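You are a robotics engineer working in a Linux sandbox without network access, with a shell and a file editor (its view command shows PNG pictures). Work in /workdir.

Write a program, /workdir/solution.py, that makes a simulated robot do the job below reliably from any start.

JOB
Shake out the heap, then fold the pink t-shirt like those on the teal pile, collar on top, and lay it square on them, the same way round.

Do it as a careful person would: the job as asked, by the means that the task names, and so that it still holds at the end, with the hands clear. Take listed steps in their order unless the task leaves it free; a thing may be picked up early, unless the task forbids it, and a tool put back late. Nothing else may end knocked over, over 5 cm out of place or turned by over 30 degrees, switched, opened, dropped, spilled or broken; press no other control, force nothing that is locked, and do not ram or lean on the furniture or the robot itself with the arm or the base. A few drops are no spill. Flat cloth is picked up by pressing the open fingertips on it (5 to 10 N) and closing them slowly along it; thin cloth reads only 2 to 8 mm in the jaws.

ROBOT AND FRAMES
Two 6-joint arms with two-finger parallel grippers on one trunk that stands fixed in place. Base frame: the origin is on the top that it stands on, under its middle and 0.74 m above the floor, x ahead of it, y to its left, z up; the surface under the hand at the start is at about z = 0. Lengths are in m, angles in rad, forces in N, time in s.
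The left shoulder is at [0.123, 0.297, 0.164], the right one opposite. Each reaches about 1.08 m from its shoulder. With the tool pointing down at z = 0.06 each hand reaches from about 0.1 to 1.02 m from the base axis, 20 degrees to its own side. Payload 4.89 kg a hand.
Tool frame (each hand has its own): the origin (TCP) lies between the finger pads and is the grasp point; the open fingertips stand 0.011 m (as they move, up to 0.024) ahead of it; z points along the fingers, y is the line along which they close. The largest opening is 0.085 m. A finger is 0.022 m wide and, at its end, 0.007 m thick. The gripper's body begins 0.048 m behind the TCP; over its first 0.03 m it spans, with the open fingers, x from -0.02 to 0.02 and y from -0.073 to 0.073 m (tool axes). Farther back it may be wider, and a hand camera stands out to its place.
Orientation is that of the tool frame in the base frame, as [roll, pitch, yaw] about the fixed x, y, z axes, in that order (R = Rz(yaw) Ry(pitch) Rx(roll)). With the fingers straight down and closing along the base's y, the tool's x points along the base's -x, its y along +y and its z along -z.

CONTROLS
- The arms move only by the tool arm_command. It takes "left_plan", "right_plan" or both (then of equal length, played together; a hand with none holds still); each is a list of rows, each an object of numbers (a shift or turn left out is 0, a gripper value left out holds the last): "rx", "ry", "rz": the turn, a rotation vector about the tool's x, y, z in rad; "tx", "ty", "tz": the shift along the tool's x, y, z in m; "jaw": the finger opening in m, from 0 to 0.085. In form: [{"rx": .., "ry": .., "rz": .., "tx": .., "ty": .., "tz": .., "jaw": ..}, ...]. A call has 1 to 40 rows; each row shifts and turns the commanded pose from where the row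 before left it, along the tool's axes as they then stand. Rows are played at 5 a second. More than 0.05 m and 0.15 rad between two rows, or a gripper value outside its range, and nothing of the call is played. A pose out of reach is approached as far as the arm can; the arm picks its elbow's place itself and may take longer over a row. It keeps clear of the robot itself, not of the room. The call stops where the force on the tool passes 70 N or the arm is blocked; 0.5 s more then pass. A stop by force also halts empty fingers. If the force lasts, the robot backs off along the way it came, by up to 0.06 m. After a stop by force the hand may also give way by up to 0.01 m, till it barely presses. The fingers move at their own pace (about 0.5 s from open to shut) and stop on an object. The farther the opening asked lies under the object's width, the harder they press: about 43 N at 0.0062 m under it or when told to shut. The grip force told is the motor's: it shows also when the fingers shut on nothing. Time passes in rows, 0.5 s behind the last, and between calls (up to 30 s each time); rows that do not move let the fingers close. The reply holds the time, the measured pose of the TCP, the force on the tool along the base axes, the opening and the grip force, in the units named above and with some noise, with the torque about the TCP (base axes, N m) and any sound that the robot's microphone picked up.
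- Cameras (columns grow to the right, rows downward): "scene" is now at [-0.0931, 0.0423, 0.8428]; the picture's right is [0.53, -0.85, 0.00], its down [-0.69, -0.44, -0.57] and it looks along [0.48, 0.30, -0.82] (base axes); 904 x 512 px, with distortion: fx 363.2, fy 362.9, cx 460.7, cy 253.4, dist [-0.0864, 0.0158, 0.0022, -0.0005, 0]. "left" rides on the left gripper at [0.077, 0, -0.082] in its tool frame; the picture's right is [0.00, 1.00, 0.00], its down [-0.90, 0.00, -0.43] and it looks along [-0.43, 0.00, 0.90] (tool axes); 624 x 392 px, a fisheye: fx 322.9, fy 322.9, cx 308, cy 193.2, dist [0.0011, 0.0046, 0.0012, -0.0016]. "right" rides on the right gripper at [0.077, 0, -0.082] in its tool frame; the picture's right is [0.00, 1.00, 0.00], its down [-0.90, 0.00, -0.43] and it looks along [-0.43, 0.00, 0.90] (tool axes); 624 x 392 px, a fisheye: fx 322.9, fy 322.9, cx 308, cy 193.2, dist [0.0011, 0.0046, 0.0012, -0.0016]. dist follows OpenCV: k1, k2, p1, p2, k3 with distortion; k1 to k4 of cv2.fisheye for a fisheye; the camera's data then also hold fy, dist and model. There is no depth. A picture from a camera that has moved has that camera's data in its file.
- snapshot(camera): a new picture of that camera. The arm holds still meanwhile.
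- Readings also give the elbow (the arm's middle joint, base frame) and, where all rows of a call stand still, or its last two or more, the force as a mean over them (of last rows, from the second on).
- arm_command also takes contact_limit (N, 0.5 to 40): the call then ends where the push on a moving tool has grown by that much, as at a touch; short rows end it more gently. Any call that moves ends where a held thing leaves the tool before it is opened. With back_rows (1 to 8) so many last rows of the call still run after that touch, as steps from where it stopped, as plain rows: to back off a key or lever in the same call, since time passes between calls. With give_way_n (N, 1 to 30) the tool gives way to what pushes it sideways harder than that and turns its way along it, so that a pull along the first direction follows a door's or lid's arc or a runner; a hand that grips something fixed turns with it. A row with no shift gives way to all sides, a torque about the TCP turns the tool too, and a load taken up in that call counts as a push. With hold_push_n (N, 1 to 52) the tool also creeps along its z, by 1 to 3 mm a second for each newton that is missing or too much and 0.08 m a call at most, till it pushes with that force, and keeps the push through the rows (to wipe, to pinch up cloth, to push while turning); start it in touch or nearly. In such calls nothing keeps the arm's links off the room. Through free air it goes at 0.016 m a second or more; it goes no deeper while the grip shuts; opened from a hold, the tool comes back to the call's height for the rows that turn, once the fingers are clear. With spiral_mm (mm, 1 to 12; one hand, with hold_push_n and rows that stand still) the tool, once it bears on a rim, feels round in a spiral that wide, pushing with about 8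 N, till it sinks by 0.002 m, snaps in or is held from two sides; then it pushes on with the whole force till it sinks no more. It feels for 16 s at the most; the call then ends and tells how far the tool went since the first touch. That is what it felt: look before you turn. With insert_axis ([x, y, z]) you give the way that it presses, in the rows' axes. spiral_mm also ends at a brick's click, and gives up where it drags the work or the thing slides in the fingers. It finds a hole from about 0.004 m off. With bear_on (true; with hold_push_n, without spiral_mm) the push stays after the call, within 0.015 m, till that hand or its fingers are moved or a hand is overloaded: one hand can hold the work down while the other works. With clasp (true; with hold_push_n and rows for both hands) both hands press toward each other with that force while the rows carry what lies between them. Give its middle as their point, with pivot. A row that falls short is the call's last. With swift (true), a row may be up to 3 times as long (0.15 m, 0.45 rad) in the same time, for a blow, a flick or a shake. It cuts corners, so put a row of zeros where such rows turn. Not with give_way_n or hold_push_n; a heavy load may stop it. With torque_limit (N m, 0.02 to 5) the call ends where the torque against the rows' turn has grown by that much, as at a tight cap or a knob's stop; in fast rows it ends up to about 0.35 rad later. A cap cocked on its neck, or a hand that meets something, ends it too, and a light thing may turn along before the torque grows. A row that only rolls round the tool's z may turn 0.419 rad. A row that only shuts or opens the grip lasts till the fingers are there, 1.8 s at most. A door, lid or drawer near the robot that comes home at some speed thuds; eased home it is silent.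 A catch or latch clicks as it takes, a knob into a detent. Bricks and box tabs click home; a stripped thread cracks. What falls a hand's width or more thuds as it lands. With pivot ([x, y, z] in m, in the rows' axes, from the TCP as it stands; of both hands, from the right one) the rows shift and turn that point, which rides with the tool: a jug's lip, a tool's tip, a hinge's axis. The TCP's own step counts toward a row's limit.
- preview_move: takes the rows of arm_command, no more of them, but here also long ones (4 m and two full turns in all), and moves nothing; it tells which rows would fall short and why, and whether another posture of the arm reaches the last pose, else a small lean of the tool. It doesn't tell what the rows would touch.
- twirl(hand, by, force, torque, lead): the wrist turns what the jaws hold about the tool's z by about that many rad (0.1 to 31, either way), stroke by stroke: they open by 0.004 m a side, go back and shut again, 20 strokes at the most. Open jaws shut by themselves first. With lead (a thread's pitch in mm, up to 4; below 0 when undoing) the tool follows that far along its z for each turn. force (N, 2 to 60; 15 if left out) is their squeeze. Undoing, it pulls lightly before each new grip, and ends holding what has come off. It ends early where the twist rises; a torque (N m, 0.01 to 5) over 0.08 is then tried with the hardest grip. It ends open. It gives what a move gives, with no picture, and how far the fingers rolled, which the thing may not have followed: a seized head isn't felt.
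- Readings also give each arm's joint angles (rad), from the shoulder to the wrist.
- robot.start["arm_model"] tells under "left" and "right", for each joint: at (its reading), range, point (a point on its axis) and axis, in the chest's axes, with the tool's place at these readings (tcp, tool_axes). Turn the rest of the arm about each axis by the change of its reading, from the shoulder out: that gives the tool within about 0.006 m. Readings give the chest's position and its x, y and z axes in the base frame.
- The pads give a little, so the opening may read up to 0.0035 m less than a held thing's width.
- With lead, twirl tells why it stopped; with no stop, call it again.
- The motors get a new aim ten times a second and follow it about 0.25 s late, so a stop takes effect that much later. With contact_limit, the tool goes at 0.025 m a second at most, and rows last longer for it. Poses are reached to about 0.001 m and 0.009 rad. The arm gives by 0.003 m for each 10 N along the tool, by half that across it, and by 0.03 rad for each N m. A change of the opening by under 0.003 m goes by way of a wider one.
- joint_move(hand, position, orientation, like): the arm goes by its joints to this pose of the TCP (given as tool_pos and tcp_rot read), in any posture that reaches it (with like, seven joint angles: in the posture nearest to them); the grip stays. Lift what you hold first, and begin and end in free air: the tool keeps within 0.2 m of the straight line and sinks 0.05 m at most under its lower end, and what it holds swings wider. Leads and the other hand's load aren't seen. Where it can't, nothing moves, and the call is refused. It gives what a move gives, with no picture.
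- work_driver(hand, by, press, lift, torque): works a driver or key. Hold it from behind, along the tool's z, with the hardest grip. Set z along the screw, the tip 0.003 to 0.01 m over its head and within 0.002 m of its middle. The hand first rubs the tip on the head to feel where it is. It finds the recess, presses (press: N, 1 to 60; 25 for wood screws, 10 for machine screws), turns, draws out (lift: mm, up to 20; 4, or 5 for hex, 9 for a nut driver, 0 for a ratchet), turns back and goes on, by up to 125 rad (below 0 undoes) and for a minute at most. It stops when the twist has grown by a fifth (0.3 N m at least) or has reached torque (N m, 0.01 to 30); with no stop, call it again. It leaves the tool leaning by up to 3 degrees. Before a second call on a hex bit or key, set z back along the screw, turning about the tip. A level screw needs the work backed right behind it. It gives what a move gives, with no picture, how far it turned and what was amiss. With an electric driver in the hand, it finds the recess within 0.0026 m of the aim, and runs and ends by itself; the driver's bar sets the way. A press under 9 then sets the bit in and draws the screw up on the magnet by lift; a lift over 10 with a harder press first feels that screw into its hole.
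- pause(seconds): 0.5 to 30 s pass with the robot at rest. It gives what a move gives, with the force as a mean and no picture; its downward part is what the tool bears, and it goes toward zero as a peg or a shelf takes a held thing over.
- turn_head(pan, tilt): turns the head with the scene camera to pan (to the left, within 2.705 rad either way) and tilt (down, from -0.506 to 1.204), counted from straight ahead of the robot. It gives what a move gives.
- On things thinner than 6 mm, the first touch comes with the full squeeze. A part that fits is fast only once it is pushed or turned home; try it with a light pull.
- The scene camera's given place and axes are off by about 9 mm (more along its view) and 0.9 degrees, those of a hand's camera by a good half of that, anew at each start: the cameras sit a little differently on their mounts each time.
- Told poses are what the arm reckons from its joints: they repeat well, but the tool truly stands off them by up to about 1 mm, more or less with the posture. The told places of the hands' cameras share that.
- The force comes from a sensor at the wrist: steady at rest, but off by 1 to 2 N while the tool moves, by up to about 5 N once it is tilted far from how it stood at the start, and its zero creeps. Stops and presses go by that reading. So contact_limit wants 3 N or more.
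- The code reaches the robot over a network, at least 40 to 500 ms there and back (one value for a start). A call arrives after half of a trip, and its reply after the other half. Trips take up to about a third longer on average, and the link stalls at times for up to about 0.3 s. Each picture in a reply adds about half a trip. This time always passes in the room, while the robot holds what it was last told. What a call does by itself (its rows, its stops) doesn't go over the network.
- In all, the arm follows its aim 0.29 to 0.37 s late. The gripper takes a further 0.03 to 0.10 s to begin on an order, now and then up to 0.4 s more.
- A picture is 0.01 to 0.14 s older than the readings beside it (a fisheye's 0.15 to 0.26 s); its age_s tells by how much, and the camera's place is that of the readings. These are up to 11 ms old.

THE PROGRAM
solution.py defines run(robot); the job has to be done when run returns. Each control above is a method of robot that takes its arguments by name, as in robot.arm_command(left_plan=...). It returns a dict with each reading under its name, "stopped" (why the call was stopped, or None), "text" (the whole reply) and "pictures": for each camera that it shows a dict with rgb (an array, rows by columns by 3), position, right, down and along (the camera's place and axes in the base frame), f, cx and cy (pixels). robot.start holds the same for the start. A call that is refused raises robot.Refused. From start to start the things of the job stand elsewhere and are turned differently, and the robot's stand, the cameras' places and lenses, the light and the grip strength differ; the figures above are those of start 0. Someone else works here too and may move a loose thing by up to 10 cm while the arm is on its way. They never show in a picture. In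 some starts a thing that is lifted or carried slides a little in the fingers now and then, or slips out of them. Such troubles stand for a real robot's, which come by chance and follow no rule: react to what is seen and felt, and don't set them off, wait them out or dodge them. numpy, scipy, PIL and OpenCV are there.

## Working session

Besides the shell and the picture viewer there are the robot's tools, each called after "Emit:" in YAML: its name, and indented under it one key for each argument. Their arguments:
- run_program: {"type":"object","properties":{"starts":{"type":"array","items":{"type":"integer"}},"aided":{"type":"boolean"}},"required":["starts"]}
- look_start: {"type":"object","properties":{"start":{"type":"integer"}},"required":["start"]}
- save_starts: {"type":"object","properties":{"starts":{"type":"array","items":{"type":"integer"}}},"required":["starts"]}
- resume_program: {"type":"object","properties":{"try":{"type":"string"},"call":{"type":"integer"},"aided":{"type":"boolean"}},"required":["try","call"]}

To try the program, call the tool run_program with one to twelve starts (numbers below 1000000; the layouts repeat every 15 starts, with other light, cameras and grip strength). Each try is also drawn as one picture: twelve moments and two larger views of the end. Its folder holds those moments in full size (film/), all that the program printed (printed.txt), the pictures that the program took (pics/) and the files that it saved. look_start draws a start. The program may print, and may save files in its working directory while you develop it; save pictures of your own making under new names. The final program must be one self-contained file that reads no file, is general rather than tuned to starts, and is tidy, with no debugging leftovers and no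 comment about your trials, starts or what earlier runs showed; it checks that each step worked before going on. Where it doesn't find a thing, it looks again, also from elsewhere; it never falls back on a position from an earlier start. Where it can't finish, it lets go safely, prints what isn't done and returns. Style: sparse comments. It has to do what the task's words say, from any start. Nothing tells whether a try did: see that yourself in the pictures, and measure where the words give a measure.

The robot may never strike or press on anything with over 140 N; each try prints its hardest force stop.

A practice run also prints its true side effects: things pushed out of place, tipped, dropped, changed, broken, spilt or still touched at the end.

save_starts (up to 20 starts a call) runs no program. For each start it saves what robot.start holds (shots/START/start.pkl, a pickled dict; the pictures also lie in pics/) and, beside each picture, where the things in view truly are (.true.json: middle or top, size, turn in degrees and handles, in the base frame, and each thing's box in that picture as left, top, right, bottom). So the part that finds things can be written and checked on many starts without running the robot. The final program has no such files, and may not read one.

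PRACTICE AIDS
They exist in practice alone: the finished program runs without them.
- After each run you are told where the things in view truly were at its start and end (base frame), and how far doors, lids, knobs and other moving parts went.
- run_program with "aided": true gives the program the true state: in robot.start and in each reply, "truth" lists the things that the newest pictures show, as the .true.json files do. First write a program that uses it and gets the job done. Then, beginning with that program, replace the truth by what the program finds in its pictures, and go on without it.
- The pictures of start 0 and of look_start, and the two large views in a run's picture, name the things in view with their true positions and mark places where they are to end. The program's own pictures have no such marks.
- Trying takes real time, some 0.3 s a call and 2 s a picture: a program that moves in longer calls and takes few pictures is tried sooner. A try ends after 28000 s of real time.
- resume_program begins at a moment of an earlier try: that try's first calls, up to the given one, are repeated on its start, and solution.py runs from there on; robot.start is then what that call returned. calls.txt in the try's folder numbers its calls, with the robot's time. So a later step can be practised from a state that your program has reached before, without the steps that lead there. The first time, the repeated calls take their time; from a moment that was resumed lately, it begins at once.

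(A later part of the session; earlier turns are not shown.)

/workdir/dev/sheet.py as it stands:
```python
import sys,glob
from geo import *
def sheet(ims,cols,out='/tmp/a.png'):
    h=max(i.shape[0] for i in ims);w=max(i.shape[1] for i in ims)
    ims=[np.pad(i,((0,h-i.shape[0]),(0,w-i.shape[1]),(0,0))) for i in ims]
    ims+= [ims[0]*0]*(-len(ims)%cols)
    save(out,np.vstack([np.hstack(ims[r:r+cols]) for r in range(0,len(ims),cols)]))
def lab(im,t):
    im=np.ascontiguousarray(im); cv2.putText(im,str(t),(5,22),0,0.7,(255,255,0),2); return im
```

```bash
cd /workdir/dev; python sm.py 027 2>&1 | cut -c1-260 | head -150
```

```text
027_102: #1 #2 m12.0 CORNERS (3.2,4.0) s0.41 #3 #4 m2.7 HEM (6.8,6.5) s0.26 #5 m0.7 SIDE (8.0,6.8) #6 m1.0 SIDE (6.8,6.8) #7 m0.6 #8 STACK (6.5,8.7) #9 U1.27
027_45: #1 #2 m12.2 CORNERS (2.6,4.3) s0.41 #3 #4 m2.9 HEM (3.3,3.6) (5.9,3.6) s0.26 #5 m0.5 SIDE (5.3,5.3) #6 m0.7 SIDE (5.3,5.0) #7 m0.6 #8 STACK (7.6,7.9) #9 U0.53
027_49: #1 #2 m12.2 CORNERS (1.5,4.3) s0.41 #3 #4 m2.6 HEM (3.1,3.7) (4.0,3.7) s0.27 #5 m0.5 SIDE (3.7,4.7) #6 m0.7 SIDE (3.7,5.9) #7 m0.9 #8 STACK (6.8,6.8) #9 U1.13
027_57: #1 #2 m12.2 CORNERS (3.2,0.0) (3.2,4.8) s0.40 #3 #4 m2.9 HEM (4.0,4.4) s0.26 #5 m1.3 HEM (3.2,4.0) (4.8,4.0) s0.25 #6 m1.2 HEM (4.0,4.0) s0.22 #7 m1.2 CORNERS (2.8,3.6) s0.34 #8 m2.4 HEM (3.6,3.6) s0.27 #9 m1.1 HEM (4.8,4.4) s0.23 #10 m1.1 HEM (4.8,4.0
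027_60: #1 #2 m11.9 CORNERS (3.2,2.0) s0.41 #3 #4 m2.8 HEM (4.0,3.2) (4.0,4.4) s0.26 #5 m0.6 SIDE (4.4,4.4) #6 m1.3 SIDE (3.6,3.6) #7 m1.6 m5.7 CORNERS (0.0,2.9) (4.8,2.9) s0.39 #8 m2.1 CORNERS (3.6,3.2) s0.45 #9 m3.0 CORNERS (2.0,2.0) s0.50 #10 m2.8 HEM (4.0,
027_64: #1 #2 m12.1 CORNERS (4.1,2.0) s0.41 #3 #4 m2.8 HEM (4.1,3.1) (4.1,3.7) s0.27 #5 m0.5 SIDE (4.4,6.1) #6 m1.8 m1.8 CORNERS (4.4,3.7) s0.22 #7 m1.9 HEM (3.7,4.4) s0.26 #8 m0.9 HEM (4.8,4.1) s0.26 #9 m0.6 SIDE (4.1,4.8) #10 m0.9 SIDE (5.4,6.1) #11 m1.0 #12
027_72: #1 #2 m12.1 CORNERS (4.1,1.5) !ped out of the fingers! RECOVER STOP[ 31 stopped in row 24 (left hand):] noway noway !the shirt wasn't found! RECOVER noway noway !the shirt wasn't found! RECOVER noway noway !the shirt wasn't found! RECOVER noway noway !
027_75: #1 #2 m11.9 CORNERS (2.0,2.4) s0.48 #3 #4 m2.6 HEM (4.1,3.6) s0.27 #5 m0.6 SIDE (4.8,5.3) #6 m0.5 SIDE (4.8,5.3) #7 m0.4 #8 STACK (6.8,6.8) #9 U0.67
027_79: #1 #2 m12.0 CORNERS (2.9,4.4) s0.47 #3 #4 m2.8 HEM (3.6,3.9) s0.26 #5 m0.4 SIDE (6.8,6.8) #6 m0.5 SIDE (5.7,6.0) #7 m0.3 #8 STACK (8.8,6.5) #9 U0.56
027_87: #1 #2 m12.1 CORNERS (5.1,1.9) s0.48 #3 #4 m2.7 HEM (4.0,3.5) s0.27 #5 m0.5 SIDE (5.6,5.1) #6 m0.5 SIDE (4.5,5.1) #7 m0.4 #8 STACK (8.0,7.7) #9 U0.59
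027_90: #1 #2 m12.3 CORNERS (5.6,2.0) s0.42 #3 #4 m2.9 HEM (6.4,6.4) s0.27 #5 m0.7 SIDE (6.4,7.6) #6 m0.7 SIDE (7.6,6.4) #7 m1.1 #8 STACK (8.0,8.0) #9 U1.05
027_94: #1 #2 m12.3 CORNERS (2.8,6.6) s0.40 #3 #4 m2.9 HEM (4.6,4.6) s0.26 #5 m0.6 SIDE (5.9,5.6) #6 m0.9 SIDE (5.6,5.6) #7 m0.9 #8 STACK (7.7,8.4) #9 U0.69
```

```bash
cd /workdir/dev; python ev.py 027 2>&1 | cut -c1-220; python strip.py 027 2>&1 | cut -c1-220; sed -n 286,417p src/p6_job.py
```

```text
027/102 W  195  174 y   -4    4 xback -105  -98 neck  102   -7 hemx   72   77 top 84 | seen x -117  110 y -105  112 | pile err    2    3   -1
027/ 45 W  165  163 y   -1    5 xback -107 -110 neck   98    4 hemx   51   68 top 87 | seen x -115  108 y  -93   95 | pile err    0    1    1
027/ 49 W  197  170 y   12    1 xback -111 -115 neck   98    3 hemx   78   68 top 82 | seen x -121  109 y -104  108 | pile err    0    1   -0
027_start57 not on pile
027_start60 not on pile
027/ 64 W  207  199 y   13    4 xback  -97  -92 neck  112   -8 hemx   36   58 top 84 | seen x -112  121 y -104  127 | pile err    2    1    1
027/ 72 W  244  122 y  438  431 xback  443  267 neck  421  373 hemx  275  352 top 108 | seen x  267  429 y  330  552 | pile err   -1    1   -1
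027/ 75 W  179  168 y   -8    4 xback -100  -96 neck  107   -8 hemx   80   81 top 78 | seen x -113  120 y -104   95 | pile err    1    1    0
027/ 79 W  174  164 y    1    4 xback -103 -103 neck  103    4 hemx   81   84 top 80 | seen x -112  119 y  -97  100 | pile err    0    2   -0
027/ 87 W  171  156 y   11   -3 xback  -96 -104 neck  107    4 hemx   81   71 top 88 | seen x -111  117 y  -92   94 | pile err    3   -1   -1
027/ 90 W  184  165 y   21   -1 xback -101 -104 neck   98   18 hemx   70   65 top 82 | seen x -117  115 y  -85  118 | pile err    1    1    1
027/ 94 W  194  180 y    9    6 xback -112 -106 neck  103   -9 hemx   81   73 top 78 | seen x -116  110 y  -96  108 | pile err    1    2    0
027/102 L  103   97   93   90   82 R  -89  -93  -91  -87  -75 W  191  190  184  178  157 len -436 hem    6  -18 top   40 ->   40  -42
027/ 45 L   85   87   87   88   85 R  -85  -83  -82  -83  -84 W  170  170  169  172  169 len -426 hem   16  -19 top   37 ->   30  -44
027/ 49 L   98   97   94   88   85 R  -87  -90  -90  -90  -77 W  185  187  183  178  161 len -423 hem   62  -12 top   34 ->   23  -63
027_start57 none
027_start60 none
027/ 64 L   89   94   96   94   74 R  -88 -100  -99  -97  -76 W  177  194  195  191  150 len -426 hem   -9  -30 top   37 ->  108  -68
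027_start72 none
027/ 75 L   88   88   88   86   83 R  -85  -85  -84  -85  -84 W  174  173  172  172  167 len -439 hem    5  -13 top   28 ->   23  -61
027/ 79 L   91   89   88   87   85 R  -81  -75  -79  -86  -88 W  173  164  166  173  173 len -440 hem    8  -28 top   30 ->   27  -62
027/ 87 L   84   79   80   77   77 R  -83  -80  -80  -83  -80 W  167  159  160  159  157 len -437 hem    1  -17 top   36 ->    5  -52
027/ 90 L   84   86   85   86   81 R  -85  -87  -92  -94  -59 W  169  173  177  180  140 len -419 hem   25  -20 top   39 ->   48  -37
027/ 94 L   89   91   92   92   79 R  -82  -87  -89  -87  -73 W  172  178  181  179  152 len -420 hem   17  -35 top   37 ->   49  -44
        self.follow(route, "hover", "pinch", step=0.03)
        self.hands.pinch(used, opening, deep)
        for wider in (0.008, 0.016):
            poor, missed = used & (self.hands.openings < least), used & (self.hands.openings < 0.0015)
            if poor.any():
                self.hands.open(poor, opening + wider)
                if missed.any():
                    now = self.hands.state
                    raised = moved(now, z=now[:, 2] + 0.015 * missed)
                    inward = 0.009 * missed[:, None] * unit(cloth.centre - now[:, :2])
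                    self.hands.move([raised, moved(raised, inward), moved(now, inward, now[:, 2] + 0.004 * missed)])
                self.hands.pinch(poor, opening + wider, True)
        if (used & ~self.hands.holding).any():
            raise Trouble("the fingers caught no cloth")
        self.laid = None

    def swing(self, route, used, points, z, hang, mark=None):
        """Carries what hangs from the hands to new points, turning the hands along with the line between them."""
        first = route.end
        if not used.all():
            aim = moved(first, points - first[:, :2], z)
            aim[:, 3] += wrap(heading(points - self.hands.bases) - heading(first[:, :2] - self.hands.bases))
            return self.onward(route, used, aim, TRACK, CARRY, hang=hang * used, mark=mark)
        turn, spans = line_of(points) - line_of(first), (span_of(first), span_of(points))
        count = int(abs(turn) / 0.35) + 1
        for share in np.arange(1, count + 1) / count:
            span = np.interp(share, (0, 1), spans)
            aim = first.copy()
            aim[:, :2] = (first[:, :2] + share * (points - first[:, :2])).mean(0) + np.outer((-span / 2, span / 2), toward(line_of(first) + share * turn))
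            aim[:, 2] += min(2 * share, 1) * (z - first[:, 2])
            aim[:, 3] += share * turn
            aim[:, 4:] *= 1 - share * route.given
            gained = span_of(route.end) - span
            route.to(aim, TRACK if share == 1 else CARRY, CARRY, mark, span=span + max(gained, 0) * (share < 1), hang=hang)

    # -- spreading

    def lay_points(self, lay, span):
        """Where the hands end up; a lay is (x, y, heading of the drag, side that the left hand is on)."""
        return place(lay, [(0, lay[3] * span / 2), (0, -lay[3] * span / 2)])

    def rank_lays(self, lays, used, span, depth):
        """Lays (cost, lay), with the cost of the arms' poses at their start and end added."""
        groups = []
        for _, lay in lays:
            points = self.lay_points(lay, span)
            aim = np.where(used[:, None], self.grip(points, 0.02, lay[2] + np.pi / 2), self.resting()[0])
            top = np.where(used[:, None], moved(aim, -(depth + DRAG) * toward(lay[2]), depth + 0.04), aim)
            groups.append([knot(aim, firmness(used, NEAR)), knot(top, firmness(used, TRACK), hang=depth * used)])
        costs = self.planner.judge(groups) + [cost for cost, _ in lays]
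        return [(costs[k], lays[k][1]) for k in np.argsort(costs)]

    def free_lays(self, used, span, depth, sides=(1,), by_hem=False):
        """Lays anywhere, best those that bring the shirt near the place and heading for folding."""
        shape, spot = box((-depth, 0.02), (-span / 2 - 0.04, span / 2 + 0.04)), self.spots[0][1]
        handy, facing = place(spot, [-LENGTH / 2, 0]), spot[2] + np.pi * by_hem
        lays = [(cost / 3 + 3 * np.sum((place(pose, [-depth / 2, 0]) - handy) ** 2)
                 + (0.15 if by_hem else 0.04) * wrap(pose[2] - facing) ** 2, np.r_[pose, side])
                for cost, pose in self.roomy(shape, 2) for side in sides]
        return self.rank_lays(lays, used, span, depth)

    def lay_down(self, route, used, lay, span, depth):
        """Extends a route from the top of a lay: the cloth trails onto the table behind the hands."""
        top, ahead = route.end, toward(lay[2])
        self.onward(route, used, moved(top, 0.012 * ahead, depth - 0.025), TRACK)
        self.onward(route, used, moved(top, (depth + DRAG - 0.055) * ahead, 0.05), TRACK)
        self.onward(route, used, moved(top, (depth + DRAG) * ahead, 0.018), NEAR, mark="down")
        self.onward(route, used, moved(top, (depth + DRAG + 0.015) * ahead, HOVER + 0.02), LOOSE, mark="away")

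    def lifting(self, aim, used, cloth, lay, span, depth):
        """A whole route: pinch, lift, carry to the start of a lay, stretch there and lay down."""
        route = self.approach(aim, used, CORNER)
        inward = unit(cloth.centre - aim[used, :2].mean(0))
        self.onward(route, used, moved(aim, 0.01 * inward, aim[:, 2] + 0.05), NEAR)
        self.onward(route, used, moved(aim, 0.07 * inward, 0.25), CARRY, span=span_of(aim) * used.all())
        self.to_top(route, used, lay, min(span, span_of(aim)) * used.all(), depth)
        if used.all():
            self.to_top(route, used, lay, span, depth, "stretched")
        self.lay_down(route, used, lay, span, depth)
        return route

    def to_top(self, route, used, lay, span, depth, mark="top"):
        self.swing(route, used, self.lay_points(lay, span) - (depth + DRAG) * toward(lay[2]), depth + 0.04, depth, mark)

    def stretch(self, longest):
        """Draws the hands apart till the cloth between them is taut, and eases off a little."""
        now = self.hands.state
        spread = np.outer((-0.5, 0.5), unit(now[1, :2] - now[0, :2]))
        for span in np.arange(longest, span_of(now), -0.03):
            route = Route(now)
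            for between in np.linspace(span_of(now), span, 6)[1:]:
                route.to(moved(now, spread * (between - span_of(now))), CARRY * [3, 3, 1, 3, 3, 3], mark="wide", span=between)
            if self.planner.plan(route):
                if self.follow(route, "start", "wide", BOTH, contact_limit=3.0, step=0.01):
                    self.hands.move([moved(self.hands.state, -0.014 * spread)])
                break
        return span_of(self.hands.state)

    def shake(self, used, ahead):
        now = self.hands.state
        for size in (1.0, 0.5):
            jolts = [(0.05, 0.03), (-0.05, -0.05)] * 2 + [(0, 0)]
            states = [np.where(used[:, None], moved(now, size * a * ahead, now[:, 2] + size * z), now) for a, z in jolts]
            if self.planner.strain(np.array(states)).max() < 0.015:
                left, right = self.hands.rows(np.repeat(states, 2, axis=0))
                self.hands.call("arm_command", left_plan=left, right_plan=right, swift=True)
                return

    def put_down(self, used, lays, span, depth):
        def routes():
            for _, lay in lays[:10]:
                route = Route(self.hands.state)
                self.to_top(route, used, lay, span, depth)
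                self.lay_down(route, used, lay, span, depth)
                yield lay, route

        lay, route = self.choose(routes(), "lay the shirt down", wanted=1)
        self.follow(route, "start", "top", used)
        self.hands.call("pause", seconds=2.0)
        self.follow(route, "top", "down", used, step=0.03)
        self.hands.open(used, 0.03)
        self.follow(route, "down", "away")
        self.laid, self.shirt_at = lay, place(lay, [-depth / 2, 0])
        self.released = self.lay_points(lay, span)

    def touch_height(self, points):
        return TOUCH + PILE_TOP * (self.off_pile(points) < 0.025)

    def near_lays(self, lays, points, span):
        """Lays in order of their cost with the turn from the line through these points added."""
        return sorted(((cost + 0.03 * (line_of(self.lay_points(lay, span)) - line_of(points)) ** 2, lay) for cost, lay in lays),
                      key=lambda l: l[0])
```

```bash
cd /workdir/dev; python sm.py 027 2>&1 | grep -E "027_(57|60|64|72)"; cat zoom.py; python zoom.py 380 4 027_start45:-1 027_start49:-1 027_start75:-1 027_start79:-1 027_start87:-1 027_start90:-1 027_start94:-1 027_start102:-1; ls /workdir/runs/027_start72 /workdir/runs/027_start72/pics | head -70
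```

```text
027_57: #1 #2 m12.2 CORNERS (3.2,0.0) (3.2,4.8) s0.40 #3 #4 m2.9 HEM (4.0,4.4) s0.26 #5 m1.3 HEM (3.2,4.0) (4.8,4.0) s0.25 #6 m1.2 HEM (4.0,4.0) s0.22 #7 m1.2 CORNERS (2.8,3.6) s0.34 #8 m2.4 HEM (3.6,3.6) s0.27 #9 m1.1 HEM (4.8,4.4) s0.23 #10 m1.1 HEM (4.8,4.0) s0.22 #11 m1.2 CORNERS (8.0,4.8) s0.24 #12 m1.2 HEM (7.2,3.2) (7.2,4.8) s0.24 #13 m1.4 HEM (4.0,3.2) (3.6,4.4) s0.25
027_60: #1 #2 m11.9 CORNERS (3.2,2.0) s0.41 #3 #4 m2.8 HEM (4.0,3.2) (4.0,4.4) s0.26 #5 m0.6 SIDE (4.4,4.4) #6 m1.3 SIDE (3.6,3.6) #7 m1.6 m5.7 CORNERS (0.0,2.9) (4.8,2.9) s0.39 #8 m2.1 CORNERS (3.6,3.2) s0.45 #9 m3.0 CORNERS (2.0,2.0) s0.50 #10 m2.8 HEM (4.0,3.2) (4.0,3.2) (4.0,8.5) s0.27 #11 m0.4 SIDE (4.0,5.2) #12 m1.5 m2.1 CORNERS (0.0,4.0) (2.9,4.0) s0.42 #13 m0.9 SIDE (5.2,4.4)
027_64: #1 #2 m12.1 CORNERS (4.1,2.0) s0.41 #3 #4 m2.8 HEM (4.1,3.1) (4.1,3.7) s0.27 #5 m0.5 SIDE (4.4,6.1) #6 m1.8 m1.8 CORNERS (4.4,3.7) s0.22 #7 m1.9 HEM (3.7,4.4) s0.26 #8 m0.9 HEM (4.8,4.1) s0.26 #9 m0.6 SIDE (4.1,4.8) #10 m0.9 SIDE (5.4,6.1) #11 m1.0 #12 STACK (6.5,6.8) #13 U1.81
027_72: #1 #2 m12.1 CORNERS (4.1,1.5) !ped out of the fingers! RECOVER STOP[ 31 stopped in row 24 (left hand):] noway noway !the shirt wasn't found! RECOVER noway noway !the shirt wasn't found! RECOVER noway noway !the shirt wasn't found! RECOVER noway noway !the shirt wasn't found! RECOVER noway noway !the shirt wasn't found! RECOVER noway noway !the shirt wasn't found! RECOVER noway noway !the shirt wasn't found! RECOVER noway noway !the shirt wasn't found! RECOVER noway noway !the shirt wasn't found! RECOVER noway noway !the shirt wasn't found! RECOVER
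from why import *
from sheet import sheet,lab
import re
def looks(run):
    """pictures by number -> pkl"""
    out={}
    for l in open(f'/workdir/runs/{run}/log.txt'):
        m=re.match(r'\[\s*(\d+) .*picture (\d+) Patch\(area \S+ at \[(\S+), (\S+)\]',l)
        if m:
            fs=[f for f in sorted(glob.glob(f'/workdir/runs/{run}/look*.pkl')) if int(f[-7:-4])<=int(m[1])]
            out[int(m[2])]=(fs[-1],np.array([float(m[3]),float(m[4])]))
    return out
def view_of(run,n,half=0.4,step=0.0015,z=None):
    L=looks(run); n=n if n>0 else max(L)+1+n; f,c=L[n]; cam,balls,a,k=pickle.load(open(f,'rb'))
    return View(cam,balls,c,half,step,z=a[3] if z is None else z)
def show(v): return np.ascontiguousarray(np.clip(v.rgb,0,255).astype(np.uint8)[::-1,::-1])
def px(view,p):
    n=view.xy.shape[0]; c=(np.asarray(p)-view.origin)/view.step
    return np.int32(np.round(np.stack([n-1-c[...,1],n-1-c[...,0]],-1)))
if __name__=='__main__':
    size,cols=int(sys.argv[1]),int(sys.argv[2]); ims=[]
    for a in sys.argv[3:]:
        run,ns=a.split(':')
        for n in ns.split(','):
            v=view_of(run,int(n)); P=Patch.find(v,v.pink())
            half=0.16 if P is None or P.area<0.052 else 0.26
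            v=view_of(run,int(n),half,2*half/size); im=show(v)
            if half<0.2:
                pl=[l for l in open(f'/workdir/runs/{run}/log.txt') if '< pile_pose' in l]
                if pl:
                    p=np.array(eval(re.search(r'\((\[.*?\])',pl[-1])[1])); cv2.polylines(im,[px(v,place(p,FOLDED))],True,(255,255,0),1,cv2.LINE_AA)
            ims.append(lab(im,run.split('start')[1]+':'+n))
    sheet(ims,cols)
/workdir/runs/027_start72:
calls.txt
film
film.png
job015.pkl
job033.pkl
job068.pkl
job105.pkl
job141.pkl
job178.pkl
job214.pkl
job248.pkl
job284.pkl
job320.pkl
job356.pkl
log.txt
look014.pkl
look019.pkl
look037.pkl
look041.pkl
look045.pkl
look049.pkl
look053.pkl
look057.pkl
look062.pkl
look066.pkl
look072.pkl
look076.pkl
look082.pkl
look086.pkl
look090.pkl
look094.pkl
look099.pkl
look103.pkl
look109.pkl
look113.pkl
look118.pkl
look122.pkl
look126.pkl
look130.pkl
look135.pkl
look139.pkl
look145.pkl
look149.pkl
look154.pkl
look158.pkl
look162.pkl
look166.pkl
look172.pkl
look176.pkl
look182.pkl
look186.pkl
look191.pkl
look195.pkl
look199.pkl
look203.pkl
look208.pkl
look212.pkl
look218.pkl
look222.pkl
look226.pkl
look230.pkl
look234.pkl
look238.pkl
look242.pkl
look246.pkl
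look252.pkl
look256.pkl
look261.pkl
look265.pkl
```

View /tmp/a.png

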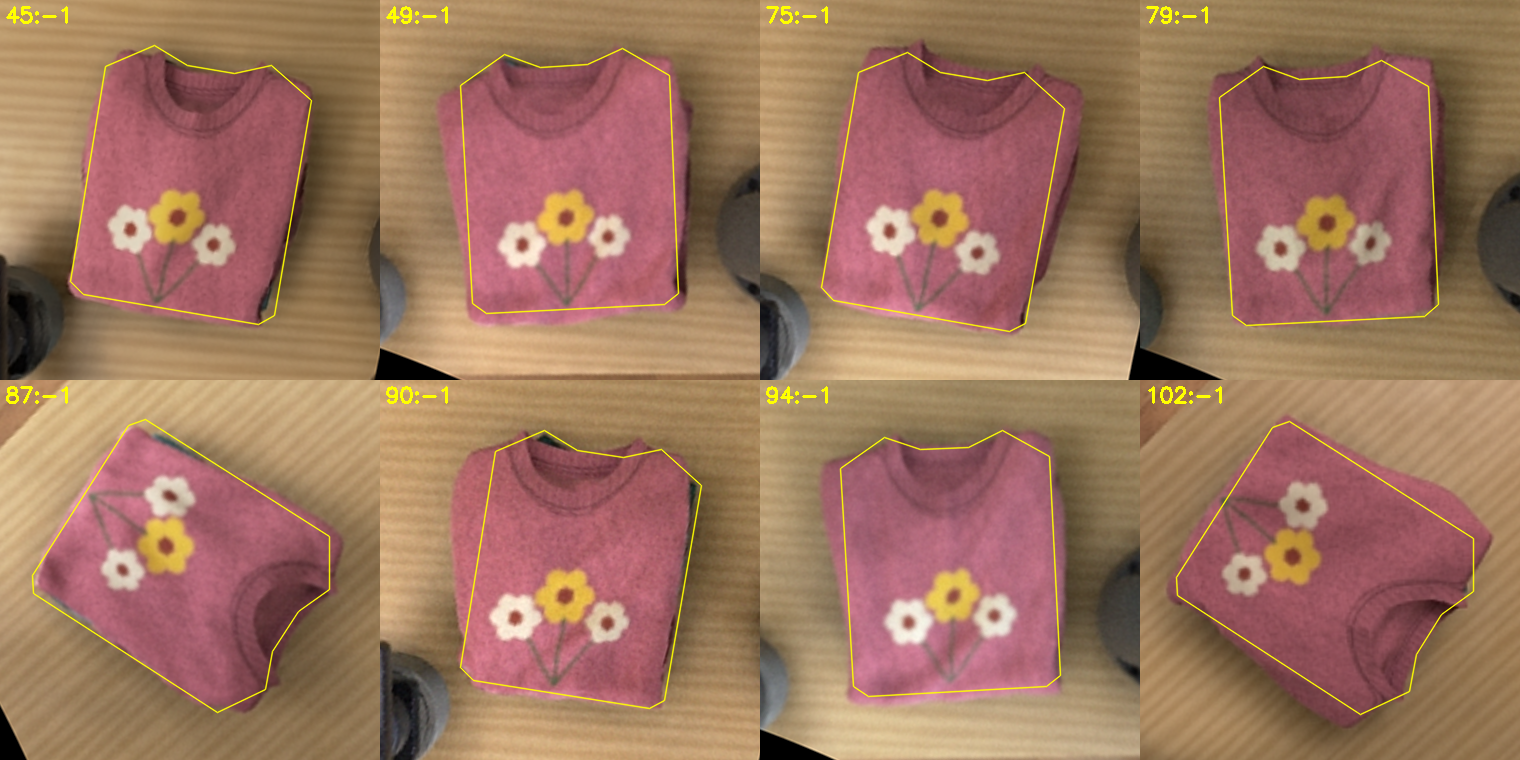

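View /workdir/runs/027_start72/film.png

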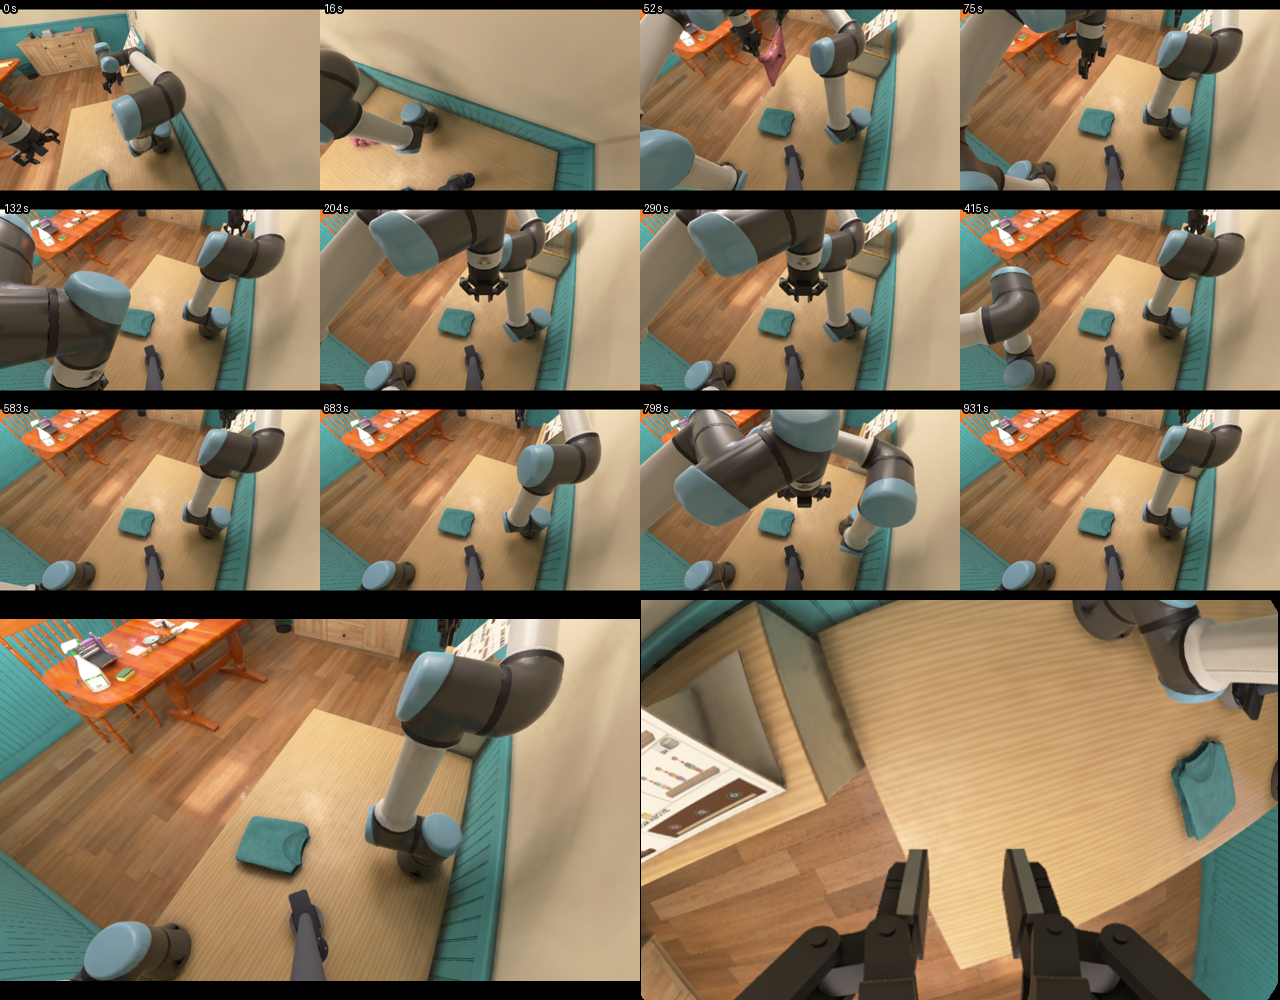

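```bash
cd /workdir/runs/027_start72; sed -n 1,60p log.txt | cut -c1-330; sed -n 20,36p calls.txt | cut -c1-200; ls film
```

```text
[  0    0.0] layout 72 {'GRIPS': (-0.12, -0.31), 'FOLD_LINE': 0.089} /workdir/runs/027_start72
[  0    0.0] > survey
[ 10   11.2]   < glimpse [0.451, -0.496] cpu 0.2
[ 10   11.2]   < glimpse [0.288, 0.016] cpu 0.1
[ 11   11.2]   chose look from above (0, Route(1 cost 0.025 strain 0.0000)) failed 0 cpu 0.1
[ 12   14.8]   cmd 4 {} stop None gap [30.4, 30.0] F [-0.0, -2.0, -1.0] [1.0, 1.0, 1.0] at [[0.34, 0.02, 0.38, -0.01, -0.25, 0.0], [0.49, -0.51, 0.28, 0.04, -0.34, 0.07]]
[ 13   16.4]   cmd 1 {} stop None gap [85.3, 30.0] F [-0.0, -2.0, -0.0] [0.0, 1.0, 0.0] at [[0.34, 0.02, 0.38, -0.01, -0.25, 0.0], [0.49, -0.51, 0.28, 0.04, -0.34, 0.07]]
[ 14   16.4]   picture 1 Patch(area 0.0344 at [0.277, 0.036] cut 0.000)
[ 14   16.4]   < pile_pose ([0.216, -0.058, 4.134], 0.0023) cpu 0.1
[ 15   19.0] > find_spots
[ 15   19.0]   < folding_costs arr(30,) cpu 2.1
[ 15   19.0] > step
[ 16   19.0]   chose look from above (1, Route(1 cost 0.016 strain 0.0000)) failed 0 cpu 0.1
[ 17   24.2]   cmd 6 {} stop None gap [30.0, 30.0] F [1.0, 0.0, 0.0] [0.0, 0.0, 0.0] at [[0.34, 0.02, 0.38, -0.01, 0.0, -0.0], [0.5, -0.51, 0.48, -0.19, -0.25, -0.0]]
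[ 18   25.6]   cmd 1 {} stop None gap [30.0, 85.3] F [0.0, 0.0, 0.0] [1.0, 1.0, 1.0] at [[0.34, 0.02, 0.38, -0.01, 0.0, -0.0], [0.5, -0.51, 0.48, -0.19, -0.25, 0.0]]
[ 19   25.6]   picture 2 Patch(area 0.0287 at [0.463, -0.499] cut 0.000)
[ 19   25.6]   < shirt_pose ([0.592, -0.518, 6.123], 12.1266) cpu 0.1
[ 19   25.6]   > spread Patch(area 0.0287 at [0.463, -0.499] cut 0.000) [0.592, -0.518, 6.123] 12.1266
[ 19   25.6]     < hem_poses () cpu 0.0
[ 19   25.6]     > lift_corners Patch(area 0.0287 at [0.463, -0.499] cut 0.000) [0.592, -0.518, 6.123] 12.1266
[ 19   25.6]       < shows_print False cpu 0.0
[ 19   25.6]       > lift_pair Patch(area 0.0287 at [0.463, -0.499] cut 0.000) [[0.366, -0.427], [0.575, -0.548]] 0.0180 True
[ 19   25.6]         > lift_two Patch(area 0.0287 at [0.463, -0.499] cut 0.000) [[0.375, -0.442], [0.56, -0.539]] 0.4200 0.3800 _
[ 21   25.6]           chose lift the shirt with both hands ((1, [0.393, -0.385, 3.927, -1.0]), Route(27 cost 0.474 strain 0.0004)) failed 0 cpu 0.8
[ 21   25.6]           > take Route(27 cost 0.474 strain 0.0004) [1.0, 1.0] Patch(area 0.0287 at [0.463, -0.499] cut 0.000) 0.0350 0.0015 (deep, False)
[ 22   34.4]             cmd 21 {} stop None gap [35.1, 34.9] F [1.0, -1.0, -0.0] [0.0, -0.0, 1.0] at [[0.37, -0.44, 0.13, -2.05, 0.2, 0.11], [0.56, -0.54, 0.13, -2.06, 0.15, -0.11]]
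[ 24   34.4]             < still_there True cpu 0.1
[ 25   37.2]             cmd 8 {} stop None gap [35.1, 34.9] F [0.0, -0.0, 0.0] [0.0, -2.0, 4.0] at [[0.38, -0.44, 0.01, -2.0, 0.13, 0.01], [0.56, -0.54, 0.01, -2.23, 0.43, -0.0]]
[ 26   39.6]             cmd 8 {hold_push_n: 7} stop None gap [4.1, 1.5] F [1.0, 0.0, 7.0] [0.0, -0.0, 8.0] at [[0.38, -0.44, 0.01, -2.01, 0.13, 0.01], [0.56, -0.54, 0.01, -2.23, 0.43, 0.0]]
[ 27   45.8]           cmd 27 {} stop None gap [3.6, 0.8] F [1.0, -0.0, 0.0] [-0.0, -0.0, -1.0] at [[0.61, -0.03, 0.42, -2.34, 0.03, 0.08], [0.75, -0.17, 0.42, -2.33, -0.13, 0.1]]
[ 27   45.8]         ! lift_two Trouble('the cloth slipped out of the fingers')
[ 27   45.8]       ! lift_pair Trouble('the cloth slipped out of the fingers')
[ 27   45.8]     ! lift_corners Trouble('the cloth slipped out of the fingers')
[ 27   45.8]   ! spread Trouble('the cloth slipped out of the fingers')
[ 27   45.8] ! step Trouble('the cloth slipped out of the fingers')
[ 27   45.8] > recover
[ 27   45.8]   > put_down [1.0, 0.0] ((0.0473, [0.453, -0.41, 4.712, 1.0]), (0.0473, [0.453, -0.41, 4.712, -1.0]), (0.0723, [0.596, -0.378, 5.105, -1.0]), (0.0723, [0.596, -0.378, 5.105, 1.0]), ...64) 0.0000 0.4000
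[ 28   45.8]     chose lay the shirt down ([0.453, -0.41, 4.712, 1.0], Route(13 cost 0.072 strain 0.0000)) failed 0 cpu 0.1
[ 29   49.6]     cmd 6 {} stop None gap [3.6, 0.8] F [2.0, -0.0, 0.0] [-0.0, 0.0, -1.0] at [[0.45, 0.02, 0.44, -2.44, 0.03, 0.08], [0.75, -0.17, 0.42, -2.33, -0.16, 0.1]]
[ 31   57.5]     cmd 24 {} stop stopped in row 24 (left hand): the held thing left the tool; the commanded pose is now the measured one gap [0.0, 0.8] F [1.0, -0.0, -0.0] [-0.0, 0.0, -1.0] at [[0.45, -0.37, 0.04, -2.45, 0.05, 0.14], [0.75, -0.17, 0.42, -2.34, -0.16, 0.11]]
[ 31   57.5]   ! put_down Trouble('a move ended early: stopped in row 24 (left hand): the held thing left the tool; the commanded pose is now the measured one')
[ 32   59.0]   cmd 1 {} stop None gap [30.0, 29.5] F [0.0, 0.0, 0.0] [-1.0, -0.0, -0.0] at [[0.45, -0.37, 0.04, -2.45, 0.05, 0.13], [0.75, -0.17, 0.42, -2.34, -0.16, 0.11]]
[ 33   64.0]   cmd 4 {contact_limit: 15} stop None gap [30.0, 29.5] F [0.0, 0.0, -0.0] [-1.0, -0.0, -1.0] at [[0.45, -0.36, 0.15, -2.45, 0.05, 0.16], [0.75, -0.17, 0.42, -2.34, -0.16, 0.11]]
[ 33   64.0] > step
[ 34   64.0]   chose look from above (1, Route(1 cost 0.053 strain 0.0001)) failed 0 cpu 0.1
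[ 35   68.0]   cmd 12 {} stop None gap [30.0, 29.5] F [0.0, 0.0, 0.0] [0.0, 1.0, -1.0] at [[0.45, -0.29, 0.26, -2.31, 0.03, 0.11], [0.43, -0.53, 0.48, -2.29, -0.25, 0.0]]
[ 36   69.4]   cmd 1 {} stop None gap [30.0, 85.3] F [-0.0, 0.0, -0.0] [0.0, 0.0, -1.0] at [[0.45, -0.29, 0.26, -2.31, 0.03, 0.11], [0.43, -0.53, 0.48, -2.29, -0.24, 0.0]]
[ 38   69.4]   chose look from above (0, Route(1 cost 0.040 strain 0.0000)) failed 0 cpu 0.1
[ 39   73.3]   cmd 10 {} stop None gap [30.0, 30.0] F [0.0, 1.0, 1.0] [1.0, 1.0, 1.0] at [[0.28, -0.02, 0.48, -2.06, -0.25, 0.0], [0.46, -0.54, 0.49, -2.25, 0.13, -0.26]]
[ 40   74.7]   cmd 1 {} stop None gap [85.3, 30.0] F [0.0, 1.0, 0.0] [1.0, 1.0, 1.0] at [[0.28, -0.02, 0.48, -2.06, -0.25, -0.0], [0.46, -0.54, 0.49, -2.25, 0.13, -0.26]]
[ 42   74.7]   chose look from above (0, Route(1 cost 0.073 strain 0.0007)) failed 0 cpu 0.1
[ 43   82.7]   cmd 30 {} stop None gap [30.4, 30.0] F [1.0, 1.0, 0.0] [-1.0, -2.0, 2.0] at [[0.11, -0.1, 0.48, -3.49, -0.25, -0.0], [0.36, -0.15, 0.38, 0.52, -0.41, -0.79]]
[ 44   84.1]   cmd 1 {} stop None gap [84.8, 30.0] F [1.0, 1.0, 0.0] [-1.0, -3.0, 2.0] at [[0.11, -0.1, 0.48, -3.49, -0.25, -0.0], [0.36, -0.15, 0.38, 0.52, -0.41, -0.79]]
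[ 46   84.1]   chose look from above (1, Route(1 cost 0.054 strain 0.0000)) failed 0 cpu 0.1
[ 47   89.1]   cmd 15 {} stop None gap [30.0, 30.0] F [-0.0, 0.0, 1.0] [-0.0, -1.0, 0.0] at [[0.11, -0.1, 0.48, -3.49, -0.0, 0.0], [0.69, -0.3, 0.47, 1.29, -0.24, -0.02]]
[ 48   90.6]   cmd 1 {} stop None gap [30.0, 85.3] F [0.0, 0.0, -0.0] [0.0, -1.0, 0.0] at [[0.11, -0.1, 0.48, -3.49, -0.0, 0.0], [0.69, -0.3, 0.47, 1.28, -0.24, -0.02]]
[ 49   90.6]   no way look from above failed 24 cpu 6.9
[ 50   90.6]   chose look from above (1, Route(1 cost 0.014 strain 0.0000)) failed 0 cpu 0.1
[ 51  101.0]   cmd 6 {} stop None gap [30.0, 30.4] F [0.0, 0.0, -0.0] [0.0, -1.0, 1.0] at [[0.11, -0.09, 0.48, -3.52, -0.01, 0.02], [0.57, -0.45, 0.48, 0.9, -0.25, 0.0]]
[ 52  102.5]   cmd 1 {} stop None gap [30.0, 85.3] F [0.0, 0.0, -0.0] [0.0, -1.0, 1.0] at [[0.11, -0.09, 0.48, -3.52, -0.01, 0.01], [0.57, -0.45, 0.48, 0.9, -0.26, 0.0]]
20 28.6 s preview_move
21 29.3 s preview_move
22 34.4 s arm_command
23 34.5 s snapshot
24 34.7 s snapshot
25 37.2 s arm_command
26 39.6 s arm_command
27 45.8 s arm_command
28 47.6 s preview_move
29 49.6 s arm_command
30 52.2 s pause
31 57.5 s arm_command
32 59.0 s arm_command
33 64.0 s arm_command
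34 64.8 s preview_move
35 68.0 s arm_command
36 69.4 s arm_command
00_0s.png
01_16s.png
02_52s.png
03_75s.png
04_132s.png
05_204s.png
06_290s.png
07_415s.png
08_583s.png
09_683s.png
10_798s.png
11_931s.png
```

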